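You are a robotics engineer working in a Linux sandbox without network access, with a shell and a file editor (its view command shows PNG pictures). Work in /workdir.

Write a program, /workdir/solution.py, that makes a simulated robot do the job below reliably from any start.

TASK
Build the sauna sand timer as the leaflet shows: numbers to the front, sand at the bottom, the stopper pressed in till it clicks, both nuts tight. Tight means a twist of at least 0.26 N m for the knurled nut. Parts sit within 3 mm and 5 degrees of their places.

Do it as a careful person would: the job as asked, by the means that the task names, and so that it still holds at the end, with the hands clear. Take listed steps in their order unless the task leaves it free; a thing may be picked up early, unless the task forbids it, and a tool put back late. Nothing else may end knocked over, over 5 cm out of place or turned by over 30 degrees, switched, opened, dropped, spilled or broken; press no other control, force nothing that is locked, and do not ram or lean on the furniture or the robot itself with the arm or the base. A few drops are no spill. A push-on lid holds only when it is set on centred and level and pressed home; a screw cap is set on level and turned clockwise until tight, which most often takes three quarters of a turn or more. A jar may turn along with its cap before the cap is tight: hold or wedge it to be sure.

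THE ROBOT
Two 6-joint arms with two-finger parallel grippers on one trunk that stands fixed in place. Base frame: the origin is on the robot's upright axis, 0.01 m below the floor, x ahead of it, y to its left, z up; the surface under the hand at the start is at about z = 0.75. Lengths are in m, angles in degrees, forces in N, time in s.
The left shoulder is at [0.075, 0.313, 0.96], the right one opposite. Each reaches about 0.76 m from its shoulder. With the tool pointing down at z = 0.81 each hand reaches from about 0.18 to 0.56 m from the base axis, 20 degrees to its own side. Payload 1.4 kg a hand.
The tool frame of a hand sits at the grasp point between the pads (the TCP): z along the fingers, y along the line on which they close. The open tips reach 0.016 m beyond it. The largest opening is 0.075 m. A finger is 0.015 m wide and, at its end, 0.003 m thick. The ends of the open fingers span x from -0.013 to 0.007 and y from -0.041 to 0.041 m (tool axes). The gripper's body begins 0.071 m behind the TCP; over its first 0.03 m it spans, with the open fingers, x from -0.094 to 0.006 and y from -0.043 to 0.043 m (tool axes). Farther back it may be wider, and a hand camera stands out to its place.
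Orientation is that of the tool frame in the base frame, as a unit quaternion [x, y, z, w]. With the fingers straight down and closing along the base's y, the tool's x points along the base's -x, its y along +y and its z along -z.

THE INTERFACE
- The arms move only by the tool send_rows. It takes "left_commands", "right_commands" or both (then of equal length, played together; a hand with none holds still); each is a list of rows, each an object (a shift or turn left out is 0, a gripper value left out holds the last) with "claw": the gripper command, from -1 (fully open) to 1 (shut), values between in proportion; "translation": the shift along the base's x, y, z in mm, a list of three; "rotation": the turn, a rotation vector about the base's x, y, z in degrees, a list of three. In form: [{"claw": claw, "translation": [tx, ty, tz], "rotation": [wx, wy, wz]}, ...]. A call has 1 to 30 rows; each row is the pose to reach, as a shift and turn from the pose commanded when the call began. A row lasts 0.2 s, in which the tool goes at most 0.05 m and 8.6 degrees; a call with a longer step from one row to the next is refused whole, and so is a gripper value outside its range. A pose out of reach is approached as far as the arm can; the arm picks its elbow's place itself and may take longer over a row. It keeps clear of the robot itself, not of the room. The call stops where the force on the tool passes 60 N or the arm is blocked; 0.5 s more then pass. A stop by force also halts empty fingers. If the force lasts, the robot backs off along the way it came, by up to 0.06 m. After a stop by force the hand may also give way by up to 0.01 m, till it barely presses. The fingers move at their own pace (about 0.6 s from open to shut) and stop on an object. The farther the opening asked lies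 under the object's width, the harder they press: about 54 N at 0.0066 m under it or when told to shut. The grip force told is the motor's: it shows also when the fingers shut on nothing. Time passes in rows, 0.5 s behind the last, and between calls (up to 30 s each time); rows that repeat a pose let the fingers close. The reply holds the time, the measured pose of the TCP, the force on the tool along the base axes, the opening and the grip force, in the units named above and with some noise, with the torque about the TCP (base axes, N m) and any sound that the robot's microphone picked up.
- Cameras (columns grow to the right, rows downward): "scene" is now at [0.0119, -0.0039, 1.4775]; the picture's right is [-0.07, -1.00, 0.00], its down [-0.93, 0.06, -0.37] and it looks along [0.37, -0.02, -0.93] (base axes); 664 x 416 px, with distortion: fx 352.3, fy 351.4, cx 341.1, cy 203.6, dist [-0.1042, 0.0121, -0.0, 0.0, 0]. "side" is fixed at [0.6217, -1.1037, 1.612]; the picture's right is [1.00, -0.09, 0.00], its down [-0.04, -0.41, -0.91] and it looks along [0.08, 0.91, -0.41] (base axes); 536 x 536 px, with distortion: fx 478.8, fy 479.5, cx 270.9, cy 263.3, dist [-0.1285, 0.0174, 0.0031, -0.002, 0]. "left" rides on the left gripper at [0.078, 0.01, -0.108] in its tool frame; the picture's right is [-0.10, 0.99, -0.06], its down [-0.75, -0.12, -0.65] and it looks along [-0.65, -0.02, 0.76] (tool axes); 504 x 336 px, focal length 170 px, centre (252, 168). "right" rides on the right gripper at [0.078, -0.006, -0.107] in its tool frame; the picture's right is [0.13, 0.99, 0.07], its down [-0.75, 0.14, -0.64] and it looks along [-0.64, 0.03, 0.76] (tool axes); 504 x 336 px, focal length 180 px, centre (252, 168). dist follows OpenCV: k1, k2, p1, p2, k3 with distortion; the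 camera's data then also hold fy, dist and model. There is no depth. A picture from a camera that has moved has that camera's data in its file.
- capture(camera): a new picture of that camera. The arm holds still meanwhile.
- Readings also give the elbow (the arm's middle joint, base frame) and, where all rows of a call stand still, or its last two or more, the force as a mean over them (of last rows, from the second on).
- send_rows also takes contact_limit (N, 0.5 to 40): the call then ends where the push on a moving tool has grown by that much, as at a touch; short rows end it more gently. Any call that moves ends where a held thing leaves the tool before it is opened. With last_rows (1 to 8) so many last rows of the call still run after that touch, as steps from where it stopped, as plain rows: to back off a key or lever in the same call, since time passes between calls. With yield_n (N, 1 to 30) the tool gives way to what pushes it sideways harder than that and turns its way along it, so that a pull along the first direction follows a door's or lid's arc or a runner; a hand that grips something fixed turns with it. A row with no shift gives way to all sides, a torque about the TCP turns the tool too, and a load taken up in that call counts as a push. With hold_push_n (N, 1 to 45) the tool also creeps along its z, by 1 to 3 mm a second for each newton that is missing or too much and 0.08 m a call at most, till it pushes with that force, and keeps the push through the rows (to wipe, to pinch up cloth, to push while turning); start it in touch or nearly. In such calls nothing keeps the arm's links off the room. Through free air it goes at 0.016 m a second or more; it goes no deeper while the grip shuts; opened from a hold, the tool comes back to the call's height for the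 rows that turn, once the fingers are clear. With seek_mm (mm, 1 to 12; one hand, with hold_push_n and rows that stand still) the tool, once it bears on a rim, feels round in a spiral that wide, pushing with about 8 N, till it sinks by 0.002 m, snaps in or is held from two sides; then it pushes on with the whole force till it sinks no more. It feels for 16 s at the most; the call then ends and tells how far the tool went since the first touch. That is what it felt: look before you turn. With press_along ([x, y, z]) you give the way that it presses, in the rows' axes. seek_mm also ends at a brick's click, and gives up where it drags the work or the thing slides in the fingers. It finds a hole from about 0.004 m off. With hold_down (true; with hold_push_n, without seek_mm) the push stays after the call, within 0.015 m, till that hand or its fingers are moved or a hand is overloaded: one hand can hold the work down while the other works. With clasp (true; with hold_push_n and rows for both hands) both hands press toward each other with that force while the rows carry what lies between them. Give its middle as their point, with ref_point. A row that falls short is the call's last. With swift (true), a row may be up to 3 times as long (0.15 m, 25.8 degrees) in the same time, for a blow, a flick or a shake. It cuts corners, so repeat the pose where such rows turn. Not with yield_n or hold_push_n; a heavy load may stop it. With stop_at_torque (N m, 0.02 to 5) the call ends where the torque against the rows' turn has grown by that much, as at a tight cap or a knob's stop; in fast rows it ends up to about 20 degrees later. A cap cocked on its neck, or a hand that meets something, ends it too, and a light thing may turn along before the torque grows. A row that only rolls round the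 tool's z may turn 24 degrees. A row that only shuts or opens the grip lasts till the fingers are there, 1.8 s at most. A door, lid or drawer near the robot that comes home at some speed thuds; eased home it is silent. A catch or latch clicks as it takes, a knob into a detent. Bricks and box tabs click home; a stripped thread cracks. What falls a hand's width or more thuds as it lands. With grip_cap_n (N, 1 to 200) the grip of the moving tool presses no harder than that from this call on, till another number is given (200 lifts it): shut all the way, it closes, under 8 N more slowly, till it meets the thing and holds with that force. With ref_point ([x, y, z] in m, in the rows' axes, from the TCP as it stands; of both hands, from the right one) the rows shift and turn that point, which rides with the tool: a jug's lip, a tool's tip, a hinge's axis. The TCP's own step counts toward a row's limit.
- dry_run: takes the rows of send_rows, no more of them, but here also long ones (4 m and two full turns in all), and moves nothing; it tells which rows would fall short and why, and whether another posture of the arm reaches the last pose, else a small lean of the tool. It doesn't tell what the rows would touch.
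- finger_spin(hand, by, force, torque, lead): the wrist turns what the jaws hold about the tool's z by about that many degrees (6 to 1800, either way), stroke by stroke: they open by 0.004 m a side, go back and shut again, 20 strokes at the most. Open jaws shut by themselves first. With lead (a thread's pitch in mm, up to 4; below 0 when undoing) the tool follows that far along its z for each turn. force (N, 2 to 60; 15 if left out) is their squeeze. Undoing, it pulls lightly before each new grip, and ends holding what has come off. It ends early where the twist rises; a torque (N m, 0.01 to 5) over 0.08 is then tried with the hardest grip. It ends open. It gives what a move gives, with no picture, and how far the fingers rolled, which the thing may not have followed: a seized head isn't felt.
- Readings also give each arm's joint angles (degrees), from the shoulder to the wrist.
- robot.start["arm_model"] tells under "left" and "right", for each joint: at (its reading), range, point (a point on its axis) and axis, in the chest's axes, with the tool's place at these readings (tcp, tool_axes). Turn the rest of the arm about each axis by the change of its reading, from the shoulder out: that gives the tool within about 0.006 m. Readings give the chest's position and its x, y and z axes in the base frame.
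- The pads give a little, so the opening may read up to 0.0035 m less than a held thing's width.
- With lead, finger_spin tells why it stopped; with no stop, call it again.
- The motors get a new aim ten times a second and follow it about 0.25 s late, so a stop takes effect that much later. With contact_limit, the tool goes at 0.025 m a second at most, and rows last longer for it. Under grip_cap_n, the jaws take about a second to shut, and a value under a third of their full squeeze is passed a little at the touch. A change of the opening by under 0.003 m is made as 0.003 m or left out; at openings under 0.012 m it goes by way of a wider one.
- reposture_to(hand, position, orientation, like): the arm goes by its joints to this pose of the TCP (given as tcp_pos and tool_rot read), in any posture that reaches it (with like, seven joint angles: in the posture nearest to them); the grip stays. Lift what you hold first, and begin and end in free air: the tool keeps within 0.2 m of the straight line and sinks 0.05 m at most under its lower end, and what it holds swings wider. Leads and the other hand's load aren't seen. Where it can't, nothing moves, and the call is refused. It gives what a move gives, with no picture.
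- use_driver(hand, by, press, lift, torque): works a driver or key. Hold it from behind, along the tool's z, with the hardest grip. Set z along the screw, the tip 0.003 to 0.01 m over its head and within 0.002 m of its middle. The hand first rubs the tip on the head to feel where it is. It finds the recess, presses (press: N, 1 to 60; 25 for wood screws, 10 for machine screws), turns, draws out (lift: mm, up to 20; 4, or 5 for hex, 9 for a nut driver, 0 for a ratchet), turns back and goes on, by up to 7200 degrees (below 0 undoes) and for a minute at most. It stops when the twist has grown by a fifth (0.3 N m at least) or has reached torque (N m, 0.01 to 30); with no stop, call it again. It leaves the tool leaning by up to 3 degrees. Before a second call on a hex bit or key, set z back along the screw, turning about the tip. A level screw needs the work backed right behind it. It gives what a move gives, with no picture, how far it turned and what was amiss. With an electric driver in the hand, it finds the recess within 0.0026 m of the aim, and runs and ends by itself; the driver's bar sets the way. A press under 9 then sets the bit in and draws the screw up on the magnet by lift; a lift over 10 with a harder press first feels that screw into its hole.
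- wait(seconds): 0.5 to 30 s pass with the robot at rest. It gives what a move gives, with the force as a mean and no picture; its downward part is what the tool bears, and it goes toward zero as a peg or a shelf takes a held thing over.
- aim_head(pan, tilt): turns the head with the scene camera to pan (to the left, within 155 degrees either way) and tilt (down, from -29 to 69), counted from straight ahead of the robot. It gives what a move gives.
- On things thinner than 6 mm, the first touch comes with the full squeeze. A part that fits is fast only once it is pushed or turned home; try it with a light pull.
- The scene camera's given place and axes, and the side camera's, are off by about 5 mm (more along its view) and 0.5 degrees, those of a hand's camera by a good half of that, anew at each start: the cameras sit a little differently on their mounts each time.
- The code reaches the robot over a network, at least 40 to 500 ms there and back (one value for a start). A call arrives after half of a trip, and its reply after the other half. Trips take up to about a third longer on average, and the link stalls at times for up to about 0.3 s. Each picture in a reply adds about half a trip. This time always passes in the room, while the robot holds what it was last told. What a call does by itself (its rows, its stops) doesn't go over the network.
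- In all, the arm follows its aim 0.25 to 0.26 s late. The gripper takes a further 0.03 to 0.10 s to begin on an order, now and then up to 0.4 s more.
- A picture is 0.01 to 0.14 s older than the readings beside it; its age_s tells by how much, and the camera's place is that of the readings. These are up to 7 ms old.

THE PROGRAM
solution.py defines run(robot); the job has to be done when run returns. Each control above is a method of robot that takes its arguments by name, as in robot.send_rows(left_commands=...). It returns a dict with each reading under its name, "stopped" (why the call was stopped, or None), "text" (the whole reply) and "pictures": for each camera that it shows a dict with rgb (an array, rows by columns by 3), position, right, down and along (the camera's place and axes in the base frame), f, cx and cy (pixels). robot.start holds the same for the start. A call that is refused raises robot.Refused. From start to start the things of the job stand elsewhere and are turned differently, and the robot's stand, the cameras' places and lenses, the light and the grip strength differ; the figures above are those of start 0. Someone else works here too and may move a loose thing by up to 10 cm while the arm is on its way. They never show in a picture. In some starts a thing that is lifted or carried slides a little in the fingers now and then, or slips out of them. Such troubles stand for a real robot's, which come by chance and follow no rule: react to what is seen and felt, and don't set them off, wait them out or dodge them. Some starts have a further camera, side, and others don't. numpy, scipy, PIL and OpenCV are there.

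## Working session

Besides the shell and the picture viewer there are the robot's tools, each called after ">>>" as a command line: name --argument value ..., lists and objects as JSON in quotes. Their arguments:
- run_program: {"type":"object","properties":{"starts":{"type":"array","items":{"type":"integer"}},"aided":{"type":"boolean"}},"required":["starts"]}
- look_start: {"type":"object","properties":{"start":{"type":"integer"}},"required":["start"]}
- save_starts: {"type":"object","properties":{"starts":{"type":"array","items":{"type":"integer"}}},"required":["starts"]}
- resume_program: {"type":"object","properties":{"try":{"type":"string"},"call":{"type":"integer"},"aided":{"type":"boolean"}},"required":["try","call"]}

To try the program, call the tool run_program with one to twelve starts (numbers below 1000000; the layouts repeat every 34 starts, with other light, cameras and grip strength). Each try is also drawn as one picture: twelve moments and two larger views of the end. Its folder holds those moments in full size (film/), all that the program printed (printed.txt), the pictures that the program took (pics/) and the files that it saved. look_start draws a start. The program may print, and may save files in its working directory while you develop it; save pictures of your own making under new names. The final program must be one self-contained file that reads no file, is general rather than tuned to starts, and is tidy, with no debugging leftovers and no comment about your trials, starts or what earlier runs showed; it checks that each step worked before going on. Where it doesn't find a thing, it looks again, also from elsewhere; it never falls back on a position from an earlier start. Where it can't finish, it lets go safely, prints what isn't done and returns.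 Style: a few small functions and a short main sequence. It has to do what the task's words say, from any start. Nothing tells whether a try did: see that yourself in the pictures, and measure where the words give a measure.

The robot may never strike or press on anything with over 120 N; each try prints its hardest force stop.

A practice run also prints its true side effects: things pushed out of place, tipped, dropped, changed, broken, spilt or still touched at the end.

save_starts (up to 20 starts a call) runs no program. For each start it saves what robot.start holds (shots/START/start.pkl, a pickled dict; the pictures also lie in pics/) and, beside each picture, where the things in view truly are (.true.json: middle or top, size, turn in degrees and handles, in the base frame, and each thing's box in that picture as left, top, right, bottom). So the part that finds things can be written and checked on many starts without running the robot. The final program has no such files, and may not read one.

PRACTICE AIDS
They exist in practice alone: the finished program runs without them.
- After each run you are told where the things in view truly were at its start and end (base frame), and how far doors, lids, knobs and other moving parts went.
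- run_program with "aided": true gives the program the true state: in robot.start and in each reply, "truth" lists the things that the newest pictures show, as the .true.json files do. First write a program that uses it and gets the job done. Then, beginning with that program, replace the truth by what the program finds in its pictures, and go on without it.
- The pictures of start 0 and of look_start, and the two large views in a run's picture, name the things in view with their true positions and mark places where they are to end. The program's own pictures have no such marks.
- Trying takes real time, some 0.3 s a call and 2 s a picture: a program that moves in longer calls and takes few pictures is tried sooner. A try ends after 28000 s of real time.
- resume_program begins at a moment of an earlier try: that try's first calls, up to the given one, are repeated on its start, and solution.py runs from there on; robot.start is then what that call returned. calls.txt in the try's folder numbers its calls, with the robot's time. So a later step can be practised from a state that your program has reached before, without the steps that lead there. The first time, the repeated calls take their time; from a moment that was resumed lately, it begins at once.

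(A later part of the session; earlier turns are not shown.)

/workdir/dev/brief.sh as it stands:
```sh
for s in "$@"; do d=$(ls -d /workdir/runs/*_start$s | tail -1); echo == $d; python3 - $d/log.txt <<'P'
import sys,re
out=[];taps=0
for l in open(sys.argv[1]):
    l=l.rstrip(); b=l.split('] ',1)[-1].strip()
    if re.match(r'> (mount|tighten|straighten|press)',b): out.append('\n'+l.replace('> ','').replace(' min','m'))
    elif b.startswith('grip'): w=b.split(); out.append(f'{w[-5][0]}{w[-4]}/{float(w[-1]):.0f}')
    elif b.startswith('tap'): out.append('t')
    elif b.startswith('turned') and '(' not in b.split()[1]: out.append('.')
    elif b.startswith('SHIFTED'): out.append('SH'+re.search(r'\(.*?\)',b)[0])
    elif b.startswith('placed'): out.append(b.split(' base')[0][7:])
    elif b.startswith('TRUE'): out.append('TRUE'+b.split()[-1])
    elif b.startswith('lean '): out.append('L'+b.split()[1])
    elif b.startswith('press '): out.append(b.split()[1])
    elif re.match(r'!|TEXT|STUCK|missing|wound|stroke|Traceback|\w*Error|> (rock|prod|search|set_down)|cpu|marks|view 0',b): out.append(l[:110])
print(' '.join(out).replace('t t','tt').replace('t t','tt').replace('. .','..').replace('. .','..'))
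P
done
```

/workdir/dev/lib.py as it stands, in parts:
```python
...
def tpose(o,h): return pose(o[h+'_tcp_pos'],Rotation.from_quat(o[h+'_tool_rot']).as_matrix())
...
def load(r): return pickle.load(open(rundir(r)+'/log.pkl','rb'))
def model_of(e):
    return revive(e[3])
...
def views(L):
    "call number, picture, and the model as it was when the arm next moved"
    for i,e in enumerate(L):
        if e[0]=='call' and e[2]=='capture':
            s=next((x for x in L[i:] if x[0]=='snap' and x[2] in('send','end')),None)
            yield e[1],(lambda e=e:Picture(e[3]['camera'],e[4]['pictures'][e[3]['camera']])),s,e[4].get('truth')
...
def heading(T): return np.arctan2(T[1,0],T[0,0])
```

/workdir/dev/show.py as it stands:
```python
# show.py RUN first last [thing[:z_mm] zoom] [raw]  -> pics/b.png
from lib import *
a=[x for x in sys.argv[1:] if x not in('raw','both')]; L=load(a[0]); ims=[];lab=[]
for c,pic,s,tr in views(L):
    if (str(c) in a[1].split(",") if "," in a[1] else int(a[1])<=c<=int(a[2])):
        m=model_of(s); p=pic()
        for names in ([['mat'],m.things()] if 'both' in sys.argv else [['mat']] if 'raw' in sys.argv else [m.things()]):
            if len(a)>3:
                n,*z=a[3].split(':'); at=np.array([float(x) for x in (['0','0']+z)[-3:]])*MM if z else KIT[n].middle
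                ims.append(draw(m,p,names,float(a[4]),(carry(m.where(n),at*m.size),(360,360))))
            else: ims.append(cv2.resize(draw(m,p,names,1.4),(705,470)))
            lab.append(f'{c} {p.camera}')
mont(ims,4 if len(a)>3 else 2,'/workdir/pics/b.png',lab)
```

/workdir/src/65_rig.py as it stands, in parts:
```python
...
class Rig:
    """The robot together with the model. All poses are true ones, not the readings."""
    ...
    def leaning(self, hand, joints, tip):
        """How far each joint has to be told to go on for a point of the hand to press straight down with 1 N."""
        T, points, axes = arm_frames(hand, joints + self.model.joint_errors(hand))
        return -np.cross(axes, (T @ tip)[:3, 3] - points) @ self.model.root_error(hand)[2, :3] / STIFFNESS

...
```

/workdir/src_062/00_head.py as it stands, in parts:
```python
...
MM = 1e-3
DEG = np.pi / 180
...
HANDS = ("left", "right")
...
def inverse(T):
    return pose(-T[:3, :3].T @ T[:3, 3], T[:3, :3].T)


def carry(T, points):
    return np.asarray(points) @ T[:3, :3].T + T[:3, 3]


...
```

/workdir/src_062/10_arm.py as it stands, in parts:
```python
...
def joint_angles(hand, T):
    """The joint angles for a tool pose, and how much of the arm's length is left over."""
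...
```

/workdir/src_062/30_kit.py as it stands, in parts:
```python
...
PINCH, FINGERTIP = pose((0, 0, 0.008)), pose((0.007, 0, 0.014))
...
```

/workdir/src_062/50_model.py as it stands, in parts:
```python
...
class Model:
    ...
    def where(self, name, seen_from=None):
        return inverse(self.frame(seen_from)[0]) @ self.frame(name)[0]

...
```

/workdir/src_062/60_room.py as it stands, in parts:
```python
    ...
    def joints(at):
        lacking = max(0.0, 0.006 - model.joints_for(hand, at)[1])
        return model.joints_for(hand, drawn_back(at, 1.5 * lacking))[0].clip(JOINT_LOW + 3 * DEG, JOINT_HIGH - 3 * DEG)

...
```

```bash
cd /workdir/dev; export OMP_NUM_THREADS=1 OPENBLAS_NUM_THREADS=1; python show.py 063_start212 "23,32,38,49,50,61," 0 scale 3 both; grep -E "held|!" ../runs/063_start212/log.txt | head -30 | cut -c1-120
```

```text
[38] held (-0.8 -1.1 -0.7) (1.5 -0.2 2.1) at (-281.6 32.7 24.5)
[46] held (-0.5 -1.1 -0.6) (1.5 -0.2 2.8) at (-7.4 0.2 20.7)
[50] held (-1.0 -1.5 -0.0) (1.5 -0.4 2.0) at (0.4 -0.3 16.4)
[61] held (-1.2 -1.5 0.1) (1.2 -0.4 1.4) at (-1.0 -1.1 17.1)
[78] held (-1.0 -1.7 0.8) (1.5 -0.1 1.7) at (-0.9 -0.5 18.1)
[94] held (-0.5 -0.5 -1.0) (0.8 -0.1 1.9) at (-2.2 1.4 24.4)
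[105] held (-0.6 -1.2 -0.5) (1.4 -0.0 2.3) at (-0.1 -2.3 13.6)
[114] ! insert scale the scale doesn't go in
[114] ! mount scale the scale doesn't go in
[125] held (-0.6 -0.9 -1.4) (1.1 -0.2 1.7) at (-1.6 0.9 21.8)
[129] held (-0.5 -0.7 -1.8) (1.0 -0.1 1.8) at (-0.9 -0.4 16.0)
[139] held (-1.3 -0.7 -1.6) (1.2 -0.7 2.1) at (0.1 -1.5 17.7)
[149] held (-1.5 -0.7 -1.4) (1.0 -0.7 2.0) at (-0.8 -0.8 17.1)
[159] held (-0.8 -0.7 -1.6) (0.9 -0.4 1.3) at (-0.6 0.5 21.7)
[169] held (-0.7 -0.9 -1.2) (1.0 -0.1 1.7) at (-0.6 -1.2 15.0)
[175] ! insert scale the scale doesn't go in
[175] ! mount scale the scale doesn't go in
[185] held (-1.2 -0.6 0.2) (0.7 0.3 1.3) at (-277.6 29.0 15.5)
[189] held (-1.4 -0.5 0.1) (0.9 0.2 1.7) at (-282.9 35.4 6.9)
[190] ! set_down scale the left hand is held back
[190] ! mount scale the left hand is held back
[195] held (-0.7 -0.6 -0.0) (0.7 0.8 1.5) at (-279.9 33.8 23.2)
[199] held (-1.4 -0.3 -0.1) (0.7 0.2 1.6) at (-282.9 34.1 7.2)
[200] ! set_down scale the left hand is held back
[200] ! mount scale the left hand is held back
[205] held (-0.5 -0.3 0.0) (0.6 0.8 1.7) at (-280.8 34.1 25.3)
[209] held (-1.3 -0.4 -0.2) (0.7 0.2 1.4) at (-282.1 34.2 7.4)
[210] ! set_down scale the left hand is held back
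[210] ! mount scale the left hand is held back
[215] held (-0.4 -0.5 -0.1) (0.8 0.9 1.5) at (-280.5 34.2 25.0)
```

View /workdir/pics/b.png

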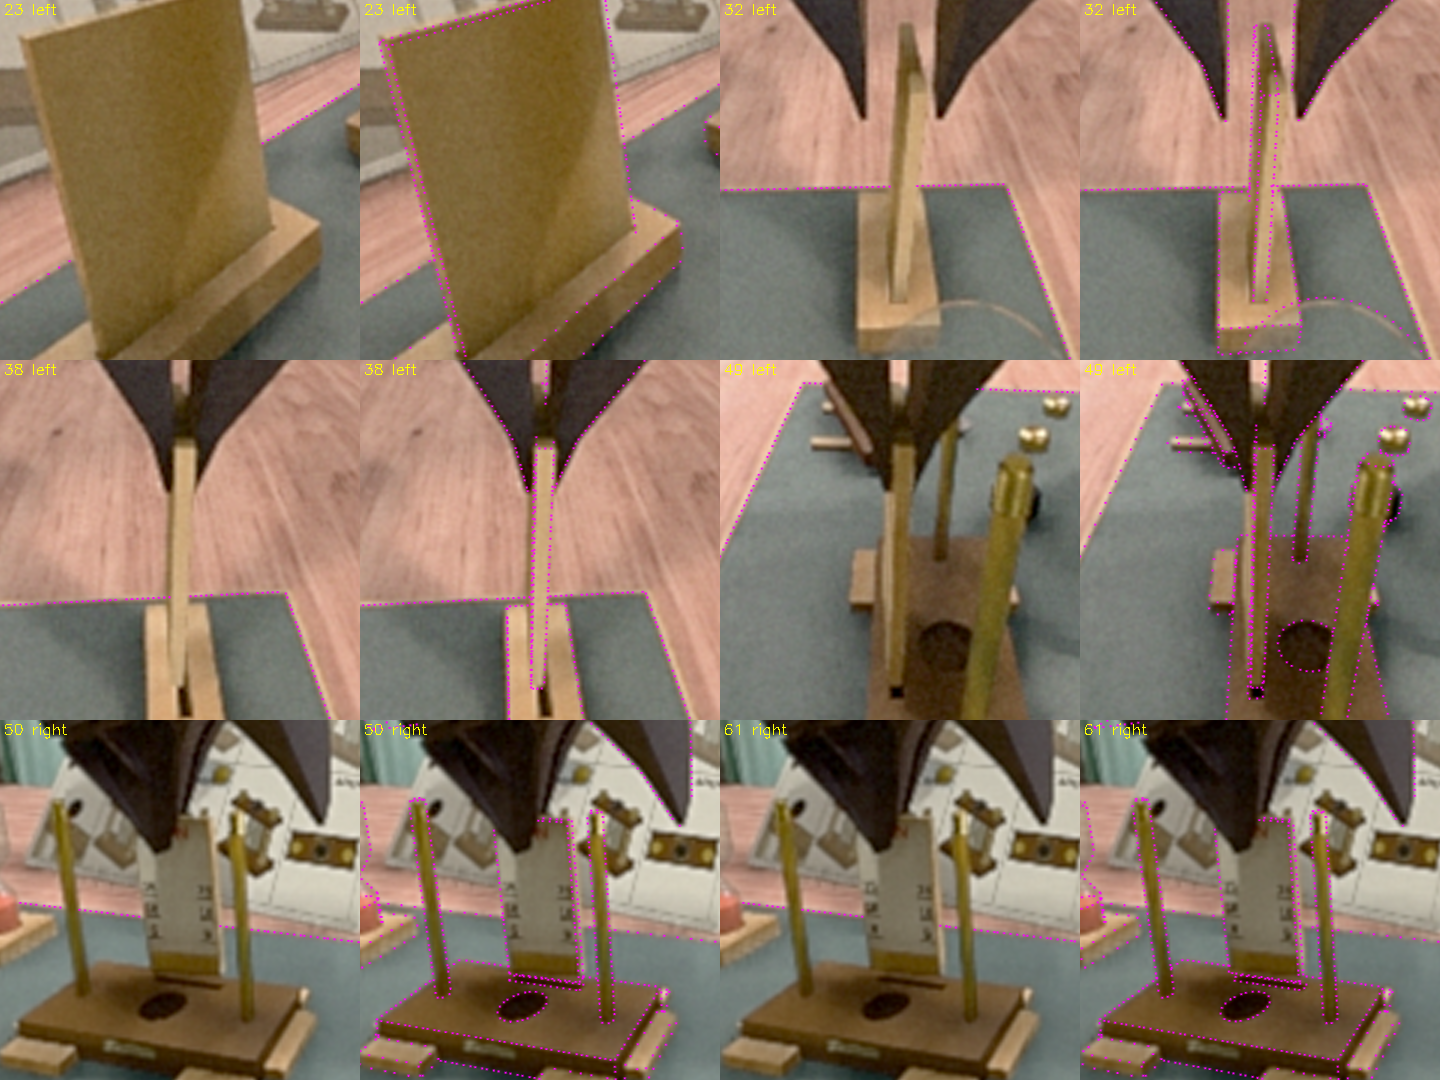

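```bash
cd /workdir/dev; export OMP_NUM_THREADS=1 OPENBLAS_NUM_THREADS=1; cat > t_pad.py <<'E'
from lib import *
np.set_printoptions(precision=1,suppress=True,linewidth=220,sign='+')
for f in sorted(glob.glob('/workdir/runs/'+sys.argv[1]+'/log.pkl')):
    r=f.split('/')[-2]; L=load(r); seen=0; by=None; last=None
    for e in L:
        if e[0]=='call':
            for t in e[4].get('truth') or []:
                if 'board' in t['name'] and by is None: by=t['yaw']
    for c,pic,s,tr in views(L):
        h=s[3]['parents'].get('scale')
        if h not in HANDS or s[3]['opening'][h]>0.01 or s is last: continue
        last=s
        t=[x for x in tr or [] if x['name']=='minute scale']
        if not t: continue
        m=model_of(s); seen+=1
        if seen>3: break
        dev=lambda T:np.r_[(T[:3,1]*np.sign(T[1,1]))[[0,2]]/DEG,carry(inverse(T),PINCH[:3,3])[1]*np.sign(T[1,1])/MM]
        yaw=lambda n:(np.arctan2(n[1],n[0])/DEG-90-t[0]['yaw']+90)%180-90
        print(r,c,h[0],'grasp',dev(s[4]['grasp']),'held',dev(m.values['scale']),'yaw err: fit %+.1f pads %+.1f'%(yaw(m.where('scale')[:3,1]),yaw(m.where(h)[:3,1])),'board %+.1f'%(heading(m.where('board'))/DEG-by) if by is not None else '')
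    del L
E
python t_pad.py "0[5-9]*"
```

```text
050_start50 81 r grasp [+17.8 -54.5  -0.4] held [+17.9 -54.4  -1.9] yaw err: fit -13.2 pads +77.1 board -0.7
063_start204 38 l grasp [-0.2 -0.4 -1.1] held [+0.3 +1.4 -0.2] yaw err: fit -1.1 pads -0.8 board -0.8
063_start204 46 l grasp [-0.2 -0.4 -1.1] held [+2.5 -0.4 -0.7] yaw err: fit +2.3 pads +0.0 board -0.8
063_start204 50 l grasp [-0.2 -0.4 -1.1] held [+0.8 -0.5 -0.5] yaw err: fit +1.0 pads +0.0 board -0.8
063_start212 38 l grasp [-0.2 +0.  +0.9] held [-2.3 +1.6 +0.8] yaw err: fit -3.1 pads -0.3 board +0.4
063_start212 45 l grasp [-0.2 +0.  +0.9] held [-3.  +1.5 +1.2] yaw err: fit -4.1 pads -0.8 board +0.4
063_start212 49 l grasp [-0.2 +0.  +0.9] held [-2.3 +1.5 +1.2] yaw err: fit -3.1 pads -0.4 board +0.4
063_start224 73 l grasp [-0.2 -0.1 -0.7] held [-0.1 +0.1 -0.1] yaw err: fit +0.3 pads +0.3 board +0.4
063_start224 80 l grasp [-0.2 -0.1 -0.7] held [-0.9 +0.5 +0.1] yaw err: fit -1.4 pads -0.4 board +0.4
063_start224 84 l grasp [-0.2 -0.1 -0.7] held [+0.3 -0.2 +0. ] yaw err: fit +0.5 pads +0.1 board +0.4
```

```bash
cd /workdir/dev; export OMP_NUM_THREADS=1 OPENBLAS_NUM_THREADS=1; cat > t_lift2.py <<'E'
from lib import *
np.set_printoptions(precision=2,suppress=True,linewidth=220,sign='+')
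rows=[]
for f in sorted(glob.glob('/workdir/runs/'+sys.argv[1]+'/log.pkl')):
    r=f.split('/')[-2]; L=load(r); n=None
    for i,e in enumerate(L):
        if e[0]=='snap' and e[2].startswith('take '): n=e[2][5:]
        if n and e[0]=='snap' and e[2]=='send' and e[3]['parents'][n] in HANDS:
            m0=model_of(e); h=m0.parents[n]
            j=next(j for j in range(i+1,len(L)) if L[j][0]=='snap'); m1=model_of(L[j]); c=[x for x in L[i:j] if x[0]=='call']
            q0=m0.joints[h]; q1=joint_angles(h,tpose(c[0][4],h))[0]; q2=m1.joints[h]; qc=joint_angles(h,L[j][4]['aim'][h])[0]
            rig=Rig.__new__(Rig); rig.model=m1
            rows.append((r,n,h[0],(q1-q0)/DEG,(qc-q1)/DEG,rig.leaning(h,q1,PINCH)/DEG,(m1.where(n)-m0.where(n))[2,3]/MM))
            n=None
    del L
for r in rows[::3]: print(r[0][9:],r[1],r[2],r[3][1:4],r[4][1:4],r[5][1:4],round(r[6]))
print(np.sort([round(r[6]) for r in rows]))
E
python t_lift2.py "063*"; cat ../src/20_shape.py | sed -n 1,112p
```

```text
204 scale l [+0.1  -7.51 +8.43] [-0.71 -1.01 +0.79] [+0.33 +0.18 -0.02] 32
214 scale l [-0.94 -6.59 +8.36] [-0.72 -0.46 +0.36] [+0.35 +0.22 +0.24] 35
214 spindle 1 l [ -5.74  -4.43 +10.63] [-0.52 -0.74 +0.57] [+0.26 +0.24 +0.5 ] 37
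214 stopper l [-3.1  -2.15 +6.33] [-0.86 -1.05 +0.74] [+0.39 +0.23 +0.33] 31
214 nut 1 r [-11.87  -2.3  +13.92] [+0. +0. +0.] [+0.19 +0.19 +0.47] 36
215 spindle 1 r [-1.83 -5.36 +8.28] [-0.79 -0.04 -0.3 ] [+0.41 +0.27 +0.5 ] 35
215 glass l [-3.1  -4.02 +8.57] [-0.77 -1.05 +0.25] [+0.34 +0.26 +0.5 ] 32
215 crossbar r [-3.62 -2.78 +7.35] [-1.01 -0.52 +0.49] [+0.3  +0.18 +0.11] 34
215 washer 2 r [-6.37 -2.78 +9.73] [-0.69 -0.57 +0.5 ] [+0.24 +0.18 +0.25] 37
221 spindle 1 l [-4.95 -3.25 +8.84] [-0.66 -0.7  +0.55] [+0.31 +0.24 +0.51] 36
221 glass l [-1.45 -4.45 +7.63] [-1.06 -1.1  +0.38] [+0.42 +0.26 +0.49] 29
221 crossbar r [-3.75 -2.25 +7.18] [-1.14 -0.43 +0.3 ] [+0.33 +0.2  +0.23] 33
221 washer 2 r [-6.02 -2.42 +8.67] [-0.9  -0.2  +0.73] [+0.26 +0.18 +0.25] 37
221 nut 2 r [-7.09 -1.98 +9.42] [-0.7  -0.65 +0.84] [+0.23 +0.17 +0.24] 37
222 scale r [-3.23 -2.58 +7.31] [-1.19 -0.46 +0.09] [+0.41 +0.27 +0.62] 30
222 spindle 2 l [ -6.77  -4.56 +11.74] [-0.44 -0.72 +0.49] [+0.23 +0.24 +0.5 ] 38
222 washer 1 r [-7.15 -2.16 +9.9 ] [-0.76 -0.38 +0.38] [+0.27 +0.21 +0.44] 37
222 nut 2 r [-6.92 -2.53 +9.93] [-0.81 -0.52 +0.65] [+0.23 +0.18 +0.24] 37
224 glass l [-3.34 -4.43 +9.  ] [-0.81 -0.58 +0.03] [+0.33 +0.25 +0.49] 34
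224 crossbar r [-3.6  -2.15 +7.12] [-0.93 -0.86 +0.28] [+0.31 +0.17 +0.05] 34
224 washer 1 r [ -8.68  -1.72 +11.28] [-1.04 -0.42 +0.39] [+0.26 +0.21 +0.53] 35
224 nut 1 r [-12.21  -2.42 +15.53] [-1.06 -0.7  +0.59] [+0.19 +0.19 +0.42] 36
225 scale l [-2.29 -4.29 +7.58] [-0.86 -0.77 +0.55] [+0.39 +0.26 +0.49] 32
225 spindle 1 l [-5.41 -3.85 +9.62] [-0.74 -0.67 +0.85] [+0.28 +0.24 +0.51] 36
225 stopper l [-3.86 -1.67 +6.59] [-0.95 -0.85 +0.65] [+0.36 +0.22 +0.33] 32
225 nut 1 l [-2.92 -1.9  +6.83] [-1.44 -0.35 -0.28] [+0.41 +0.24 +0.42] 28
[+23 +25 +28 +29 +29 +29 +30 +30 +30 +30 +31 +31 +31 +31 +31 +32 +32 +32 +32 +32 +33 +33 +33 +33 +33 +33 +34 +34 +34 +34 +34 +34 +35 +35 +35 +35 +35 +35 +35 +36 +36 +36 +36 +36 +36 +37 +37 +37 +37 +37 +37 +37 +37 +37
 +37 +37 +37 +37 +37 +37 +37 +37 +37 +37 +37 +38 +38 +38 +38 +38 +39 +39 +39 +39 +39 +39 +40]
# ---------------------------------------------------------------- shapes

class Shape:
    """A rigid thing as points on its edges and as convex solids. Sizes are given in mm."""

    def __init__(self, spacing=2.0):
        self.spacing = spacing
        self.points, self.runs, self.faces = np.zeros((0, 3)), np.zeros((0, 3)), np.zeros((0, 2, 3))
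        self.sharp = np.zeros(0, bool)
        self.solids = []

    def edges(self, starts, ends, faces, sharp=True, spacing=None):
        starts, ends = np.asarray(starts, float), np.asarray(ends, float)
        lengths = np.linalg.norm(ends - starts, axis=1)
        counts = np.maximum(1, np.round(lengths / (spacing or self.spacing))).astype(int)
        edge = np.repeat(np.arange(len(starts)), counts)
        runs = (ends - starts)[edge] / counts[edge, None]
        steps = np.concatenate([np.arange(n) + 0.5 for n in counts])
        self.points = np.vstack([self.points, (starts[edge] + runs * steps[:, None]) * MM])
        self.runs = np.vstack([self.runs, runs * MM])
        self.faces = np.vstack([self.faces, np.broadcast_to(faces, (len(starts), 2, 3))[edge]])
        self.sharp = np.append(self.sharp, np.full(len(edge), sharp))
        return self

    def solid(self, corners):
        hull = ConvexHull(np.asarray(corners) * MM)
        self.solids.append((hull.points[hull.vertices], np.unique(hull.equations.round(6), axis=0)))
        return self

    def hull(self, corners, sharp=True, spacing=None):
        hull = ConvexHull(corners)
        ends, faces = [], []
        for i, neighbours in enumerate(hull.neighbors):
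            for corner, j in enumerate(neighbours):
                pair = hull.equations[[i, j], :3]
                if i < j and pair[0] @ pair[1] < 0.99999:
                    ends.append(hull.points[np.delete(hull.simplices[i], corner)])
                    faces.append(pair)
        ends = np.array(ends)
        return self.edges(ends[:, 0], ends[:, 1], faces, sharp, spacing).solid(corners)

    def box(self, length, width, low, high, at=(0, 0), spacing=None):
        return self.hull(np.vstack([oblong(length, width, z, at) for z in (low, high)]), True, spacing)

    def outline(self, corners, spacing=None):
        """The rim of a hole or patch on a face that looks up."""
        return self.edges(corners, np.roll(corners, -1, 0), [UP, UP], True, spacing)

    def turned(self, profile, at=(0, 0), sides=32, opaque=True):
        """A body of revolution from (radius, height) pairs, foot first."""
        rings = [circle(r, z, at, sides) for r, z in profile]
        outward = unit(circle(1, 0, sides=sides) + np.roll(circle(1, 0, sides=sides), -1, 0))
        slopes = unit(np.diff([(0, profile[0][1]), *profile, (0, profile[-1][1])], axis=0))
        normals = [outward * dz - UP * dr for dr, dz in slopes]
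        for i, ring in enumerate(rings):
            self.edges(ring, np.roll(ring, -1, 0), np.stack(normals[i:i + 2], 1),
                       slopes[i] @ slopes[i + 1] < 0.5)
        for low, high, normal in zip(rings, rings[1:], normals[1:]):
            if high[0, 2] > low[0, 2]:
                self.edges(low, high, np.stack([np.roll(normal, 1, 0), normal], 1), False)
                if opaque:
                    self.solid(np.vstack([low[::2], high[::2]]))
        return self

    def gaps(self, points):
        """How far the points lie outside the solids at least."""
        return np.min([beyond(planes, points) for _, planes in self.solids], 0)

    @cached_property
    def corners(self):
        return np.vstack([corners for corners, _ in self.solids])

    @cached_property
    def bounds(self):
        """The planes of the box round the whole thing."""
        points = np.vstack([self.points, self.corners])
        return np.column_stack([np.vstack([np.eye(3), -np.eye(3)]), np.append(-points.max(0), points.min(0))])

    @cached_property
    def middle(self):
        return (self.points.min(0) + self.points.max(0)) / 2

    @cached_property
    def filling(self):
        """Points inside the solids."""
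        step = 2.5 * self.spacing * MM
        lines = [np.linspace(low, high, int((high - low) / step) + 2)[1:-1]
                 for low, high in zip(self.corners.min(0), self.corners.max(0))]
        grid = np.stack(np.meshgrid(*lines), -1).reshape(-1, 3)
        return grid[self.gaps(grid) < -1.5 * MM]

    @cached_property
    def cloud(self):
        """Points that stand for the whole thing where room is checked."""
        points = np.vstack([self.corners, self.points, self.filling])
        return points[np.unique((points / (2 * self.spacing * MM)).round(), axis=0, return_index=True)[1]]


def beyond(planes, points):
    return (planes[:, :3] @ points.T + planes[:, 3:]).max(0)


def circle(radius, z, at=(0, 0), sides=32):
    a = np.arange(sides) * 2 * np.pi / sides
    return np.column_stack([at[0] + radius * np.cos(a), at[1] + radius * np.sin(a), np.full(sides, z)])


def oblong(length, width, z, at=(0, 0)):
    return np.array([(at[0] + i * length / 2, at[1] + j * width / 2, z)
                     for i, j in ((-1, -1), (1, -1), (1, 1), (-1, 1))])
```

```bash
cd /workdir/dev; sh brief.sh 214 215 221 222 224 225 | cut -c1-620 | grep -v -E "mount (glass|spindle 2|washer 2 [0-9.]+m$|nut 1 [0-9.]+m$)" | sed -E 's/\[[0-9]+\] (wound|stroke)/\1/g'
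```

```text
== /workdir/runs/063_start214

[16] mount scale 0.5m [24] marks [37] 0 
[24] mount spindle 1 0.7m l0.99/50 t True (-189.9 -49.6 0.1) (-0.1 -0.1) l0.28/66 [74] > set_down scale [96] marks [40] 1 r0.77/26 SH(3.9 -0.0 -2.3) t TRUE6 True (-0.4 19.9 7.8) (0.0 5.2) [132] marks [31] 1 
[132] straighten scale 4.4m L4.34 [137] > prod_scale TRUE3 L2.11 TRUE3 L2.24 TRUE1 L0.84 L0.64 
[203] mount spindle 1 6.9m l0.98/50 t True (55.8 -2.3 20.2) (-0.1 0.0) 
[284] mount crossbar 9.6m r0.8/48 t [320] STUCK 12.56 (-0.1 -2.1 8.2) [326] STUCK 12.72 (0.3 -0.6 5.6) [329] STUCK 13.76 (2.3 0.6 2.2) TRUE0 True (0.5 -2.6 120.0) (0.2 -0.0) 
[340] mount stopper 11.7m l0.96/60 t True (0.1 -2.8 127.7) (0.0 0.2) 
[375] press stopper 4 8 [389] TEXT ['heard: snap'] 12 
[391] mount washer 1 13.6m TRUE0 r0.89/48 ttt TRUE0 True (-55.9 -3.2 133.9) (0.2 0.0) 
[430] mount washer 2 14.9m r1.0/66 t True (56.2 -3.2 133.9) (0.2 -0.5) 
[467] mount nut 1 16.0m r0.85/48 [484] TEXT ['stopped in row 8 (right hand): the held thing leftthe tool; the commanded pose is now the measur [484] ! take nut 1 stopped in row 8 (right hand): the held thing leftthe tool; the commanded pose is now the  [484] ! mount nut 1 stopped in row 8 (right hand): the held thing leftthe tool; the commanded pose is now the 
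[485] mount nut 1 16.4m [488] > search_for nut 1 r0.84/48 t TRUE0 True (-55.7 -2.7 144.3) (0.1 -0.2) 
[535] mount washer 2 18.3m 
[538] mount nut 1 18.3m 
[538] tighten nut 1 18.3m stroke left 152 66.0 ...... TRUE6 ...... TRUE0 ...... TRUE6 ........ TRUE6 wound 13 True 0.4 0.05 138.34 
[646] mount washer 2 26.0m TRUE0 
[650] mount nut 2 26.1m r0.97/66 t TRUE1 True (56.0 -2.5 144.8) (0.0 -0.1) 
[686] tighten nut 2 27.3m stroke right 144 58.0 ...... TRUE0 .................. TRUE0 ... TRUE0 wound 14 True 0.57 0.06 138.82 
[797] mount scale 33.3m 
[797] straighten scale 33.3m L0.3 [804] cpu 112
== /workdir/runs/063_start215

[16] mount scale 0.5m SH(-0.0 3.2 0.2) [23] marks [21] 0 
[23] mount spindle 1 0.7m r1.0/50 t True (-189.8 -50.6 0.6) (0.3 -0.0) l0.28/50 [74] > set_down scale [96] marks [] 0 r0.74/26 t TRUE0 True (-0.8 20.5 8.3) (0.3 0.1) [137] marks [27] 1 
[137] straighten scale 4.5m L0.58 
[179] mount spindle 1 6.1m r0.99/50 t [211] STUCK 108.54 (-0.5 -0.7 3.7) [216] STUCK 108.26 (-1.0 -1.1 4.2) True (56.0 -2.3 20.5) (-0.1 -0.0) 
[270] mount crossbar 9.4m r0.91/60 t [305] STUCK 12.35 (0.0 -0.8 9.2) [310] STUCK 13.43 (0.3 -0.9 6.4) [312] STUCK 14.64 (2.1 0.3 2.2) [315] STUCK 13.45 (1.8 1.3 2.1) [320] STUCK 13.37 (-0.1 -1.1 5.6) TRUE0 True (0.9 -2.7 120.4) (0.0 -0.2) 
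[330] mount stopper 11.6m r1.0/66 t True (-0.2 -2.8 127.9) (-0.4 -0.3) 
[367] press stopper 4 8 12 16 20 24 28 32 [386] TEXT ['heard: snap'] 36 
[388] mount washer 1 14.1m r0.89/54 t True (-56.3 -3.2 134.1) (-0.1 -0.2) 
[423] mount washer 2 15.1m r1.0/66 t True (55.9 -3.1 134.9) (0.2 -0.3) 
[458] mount nut 1 16.1m r0.9/54 t TRUE0 True (-56.0 -2.9 144.1) (0.2 -0.4) 
[500] mount washer 2 17.7m 
[503] mount nut 1 17.8m 
[503] tighten nut 1 17.8m stroke left 160 66.0 .................. TRUE5 ..... wound 12 True 0.45 0.06 138.35 
[596] mount washer 2 24.7m TRUE5 
[600] mount nut 2 24.8m r1.0/66 t TRUE5 True (56.2 -2.6 144.4) (0.0 -0.4) 
[644] tighten nut 2 26.6m stroke right 176 74.0 ...... TRUE4 ...... TRUE6 ......... TRUE6 wound 11 True 0.59 0.05 139.0 
[743] mount scale 32.0m 
[743] straighten scale 32.0m TRUE6 L4.72 [747] > prod_scale TRUE6 L4.55 TRUE4 L3.45 TRUE3 L2.52 L2.54 TRUE0 L-2.25 L-0.55 [778] cpu 111
== /workdir/runs/063_start221

[16] mount scale 0.5m [23] marks [15] 0 
[23] mount spindle 1 0.7m l0.99/50 tt True (-189.8 -49.7 0.3) (0.1 -0.2) l0.24/50 [75] > set_down scale [97] marks [31] 1 r0.63/10 ttttt TRUE0 True (-0.1 20.4 8.4) (0.1 0.2) [146] marks [38] 1 
[146] straighten scale 5.7m L-0.33 
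[189] mount spindle 1 7.1m r0.96/42 ttt True (55.8 -3.1 20.2) (-0.0 -0.2) 
[281] mount crossbar 10.8m r0.51/65 t True (-0.3 -3.1 120.1) (0.1 0.0) 
[324] mount stopper 12.2m r0.95/60 t True (-0.5 -2.8 127.5) (-0.2 -0.4) 
[360] press stopper 4 [373] TEXT ['heard: snap'] 8 
[375] mount washer 1 14.2m r0.88/54 t True (-56.2 -3.1 134.2) (0.1 -0.4) 
[410] mount washer 2 15.3m r1.0/66 t True (55.7 -3.4 134.1) (-0.0 -0.5) 
[446] mount nut 1 16.4m l0.85/42 [469] ! take nut 1 the nut 1 sticks [469] ! mount nut 1 the nut 1 sticks 
[471] mount nut 1 17.2m [476] > search_for nut 1 r0.85/48 t TRUE4 True (-56.0 -2.9 144.8) (-0.1 -0.1) 
[522] mount washer 2 19.1m 
[525] mount nut 1 19.2m 
[525] tighten nut 1 19.2m stroke left 128 42.0 ...... TRUE4 ............ TRUE0 ...... TRUE4 ...... wound 15 True 0.39 0.06 138.21 
[643] mount washer 2 27.5m 
[646] mount nut 2 27.6m r0.99/66 t TRUE4 True (56.2 -2.8 144.4) (-0.0 -0.1) 
[685] tighten nut 2 29.1m stroke right 160 58.0 ...... TRUE4 ...... TRUE4 ............ wound 12 True 0.44 0.05 138.55 
[784] mount scale 35.5m 
[784] straighten scale 35.5m L-3.5 [788] > rock_back TRUE3 L2.06 [809] > prod_scale L2.16 L2.13 L2.15 TRUE1 L-1.23 L-1.11 [839] cpu 111
== /workdir/runs/063_start222

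[16] mount scale 0.5m SH(0.0 -2.0 0.7) [23] marks [28] 0 
[23] mount spindle 1 0.7m l1.0/50 t True (-190.2 -50.2 0.2) (-0.1 -0.1) l0.28/66 [75] > set_down scale [97] marks [39] 1 r0.81/18 tt TRUE0 True (-0.5 20.3 8.4) (0.0 0.1) [138] marks [17] 1 
[138] straighten scale 4.9m L-1.43 
[180] mount spindle 1 6.3m l0.99/50 tt [212] STUCK 105.85 (0.2 0.1 5.2) [218] STUCK 105.71 (-1.1 1.0 4.7) True (56.7 -2.5 20.1) (-0.1 -0.1) 
[273] mount crossbar 10.1m r0.78/42 t [308] STUCK 12.12 (-1.0 -2.9 7.7) [313] STUCK 13.05 (-0.6 -2.1 2.8) True (0.8 -3.5 120.1) (0.1 -0.2) 
[326] mount stopper 12.3m l0.98/66 t True (0.0 -3.5 127.9) (0.1 0.2) 
[365] press stopper 4 [377] TEXT ['heard: snap'] 8 
[379] mount washer 1 14.1m r0.89/54 ttttttt True (-56.4 -3.4 134.1) (-0.0 -0.3) 
[429] mount washer 2 15.9m r1.0/66 tt True (55.7 -3.4 134.1) (-0.1 -0.3) 
[466] mount nut 1 17.0m r0.86/54 [476] ! take nut 1 the nut 1 is no longer there [476] ! mount nut 1 the nut 1 is no longer there 
[478] mount nut 1 17.3m [481] > search_for nut 1 r0.85/54 t True (-56.3 -3.1 145.3) (-0.0 -0.3) 
[527] mount washer 2 19.2m 
[530] mount nut 1 19.2m 
[530] tighten nut 1 19.2m stroke left 160 74.0 .................. TRUE0 ...... TRUE4 ... TRUE4 wound 14 True 0.44 0.05 138.37 
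[645] mount washer 2 27.8m 
[649] mount nut 2 27.9m r0.99/66 tt TRUE5 True (55.9 -2.8 145.5) (-0.0 -0.3) 
[693] tighten nut 2 29.5m stroke right 160 58.0 [704] TEXT ['stopped in row 11 (right hand): the torque grew by the amount asked; the commanded pose is now th TRUE6 wound 1 False 0.02 0.05 145.24 ............ [762] TEXT ['stopped in row 3 (right hand): the torque grew by the amount asked; the commanded pose is now the wound 9 False 0.03 0.04 141.96 .............. wound 17 True 0.49 0.05 138.95 
[831] mount scale 36.8m 
[831] straighten scale 36.8m L4.69 [835] > prod_scale L4.69 TRUE4 L3.5 L3.52 TRUE3 L2.28 TRUE0 L-0.38 L-0.67 [867] cpu 115
== /workdir/runs/063_start224

[16] mount scale 0.5m SH(0.1 0.4 0.0) [23] marks [35] 0 
[23] mount spindle 1 0.7m l0.99/50 t True (-190.1 -49.9 0.3) (0.0 -0.4) l0.4/58 t TRUE3 SH(0.7 -0.2 -5.9) True (1.6 20.3 1.8) (3.8 -3.5) [93] ! insert scale the scale is not in its place [93] ! mount scale the scale is not in its place 
[97] mount scale 3.4m [102] > search_for scale [118] marks [35] 1 [121] marks [34] 1 
[121] straighten scale 4.7m L-3.19 [125] > prod_scale L-1.88 TRUE2 L-0.08 TRUE6 L-5.06 [148] > prod_scale TRUE3 L-2.44 TRUE2 L0.1 TRUE6 L-4.92 [168] > prod_scale TRUE3 L-2.12 TRUE6 L5.85 L4.64 [188] > prod_scale L4.75 TRUE5 L2.26 TRUE4 L2.62 TRUE2 L0.38 L-3.49 [215] > prod_scale L2.82 L1.0 
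[268] mount spindle 1 9.7m l0.99/50 t TRUE6 True (56.5 -2.3 19.3) (-0.3 -0.2) 
[348] mount crossbar 12.8m r0.84/54 [367] TEXT ['heard: thud', 'stopped in row 9 (right hand): the held thing leftthe tool; the commanded pose is [367] ! insert crossbar stopped in row 9 (right hand): the held thing leftthe tool; the commanded pose is now [367] ! mount crossbar stopped in row 9 (right hand): the held thing leftthe tool; the commanded pose is now  
[368] mount crossbar 13.4m [371] > search_for crossbar r0.84/54 t True (-0.4 -3.4 119.8) (0.1 -0.0) 
[415] mount stopper 15.3m r0.91/54 t True (-0.2 -2.8 127.6) (-0.1 0.3) 
[452] press stopper 4 8 12 [466] TEXT ['heard: snap'] 16 
[468] mount washer 1 17.4m r0.88/48 t True (-56.0 -3.3 134.1) (-0.1 -0.1) 
[502] mount washer 2 18.4m r1.0/66 t True (56.2 -2.7 134.2) (0.1 -0.3) 
[537] mount nut 1 19.6m l0.88/48 [558] ! take nut 1 the nut 1 sticks [558] ! mount nut 1 the nut 1 sticks 
[560] mount nut 1 20.3m [564] > search_for nut 1 r0.85/48 t TRUE6 True (-56.2 -2.9 146.2) (-0.0 -0.3) 
[607] mount washer 2 22.8m 
[610] mount nut 1 23.0m 
[610] tighten nut 1 23.0m stroke left 176 74.0 ............ TRUE6 ...... TRUE6 ......... wound 14 True 0.44 0.06 138.27 
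[735] mount washer 2 32.4m 
[738] mount nut 2 32.5m r0.98/66 TRUE0 t TRUE0 True (56.0 -2.8 146.3) (-0.0 -0.1) 
[781] tighten nut 2 34.1m stroke right 152 58.0 ...... TRUE0 ...... TRUE0 ................... TRUE0 wound 16 True 0.4 0.04 138.82 
[912] mount scale 42.4m 
[912] straighten scale 42.4m L0.01 [917] cpu 149
== /workdir/runs/063_start225

[16] mount scale 0.5m [23] marks [13] 0 
[23] mount spindle 1 0.7m l0.99/50 t True (-190.0 -50.0 0.4) (-0.0 -0.1) l0.28/50 [74] > set_down scale [96] marks [33] 1 r0.77/26 SH(2.6 -0.1 1.4) t TRUE0 True (-0.2 20.4 8.3) (0.1 -0.0) [132] marks [30] 1 
[132] straighten scale 5.0m L-0.04 
[172] mount spindle 1 6.5m l1.0/50 t True (56.1 -2.6 20.2) (-0.0 0.1) 
[269] mount crossbar 10.8m r0.84/54 t True (-0.1 -2.6 120.4) (0.2 -0.0) 
[310] mount stopper 12.2m l0.96/60 t True (-0.6 -3.0 127.6) (0.6 0.5) 
[346] press stopper 4 8 12 16 [361] TEXT ['heard: snap'] 20 
[363] mount washer 1 14.5m r0.88/48 t True (-55.5 -2.8 134.0) (0.1 0.1) 
[399] mount washer 2 15.7m r0.99/66 t True (55.7 -3.2 134.0) (-0.2 -0.1) 
[434] mount nut 1 16.9m l0.92/54 t True (-56.1 -2.8 146.4) (-0.2 0.1) 
[479] mount washer 2 19.0m 
[483] mount nut 1 19.1m 
[483] tighten nut 1 19.1m stroke left 152 58.0 ...... TRUE5 .......................... TRUE5 wound 16 False 0.23 0.04 138.57 wound 17 True 0.47 0.04 138.63 
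[626] mount washer 2 30.3m 
[630] mount nut 2 30.4m r0.98/66 t TRUE5 True (56.0 -2.7 146.6) (-0.1 0.1) 
[672] tighten nut 2 32.0m stroke right 144 66.0 ...... TRUE5 ...... TRUE5 ....................... wound 18 True 0.39 0.05 138.59 
[820] mount scale 41.7m 
[820] straighten scale 41.7m L-4.14 [823] > rock_back TRUE6 L5.51 [843] > prod_scale TRUE4 L6.57 TRUE3 L5.8 TRUE3 L5.7 [861] ! prod_scale the scale can't be seen in its slot [861] ! straighten scale the scale can't be seen in its slot 
[862] mount scale 43.6m 
[862] straighten scale 43.6m TRUE1 L0.41 [868] cpu 102
```

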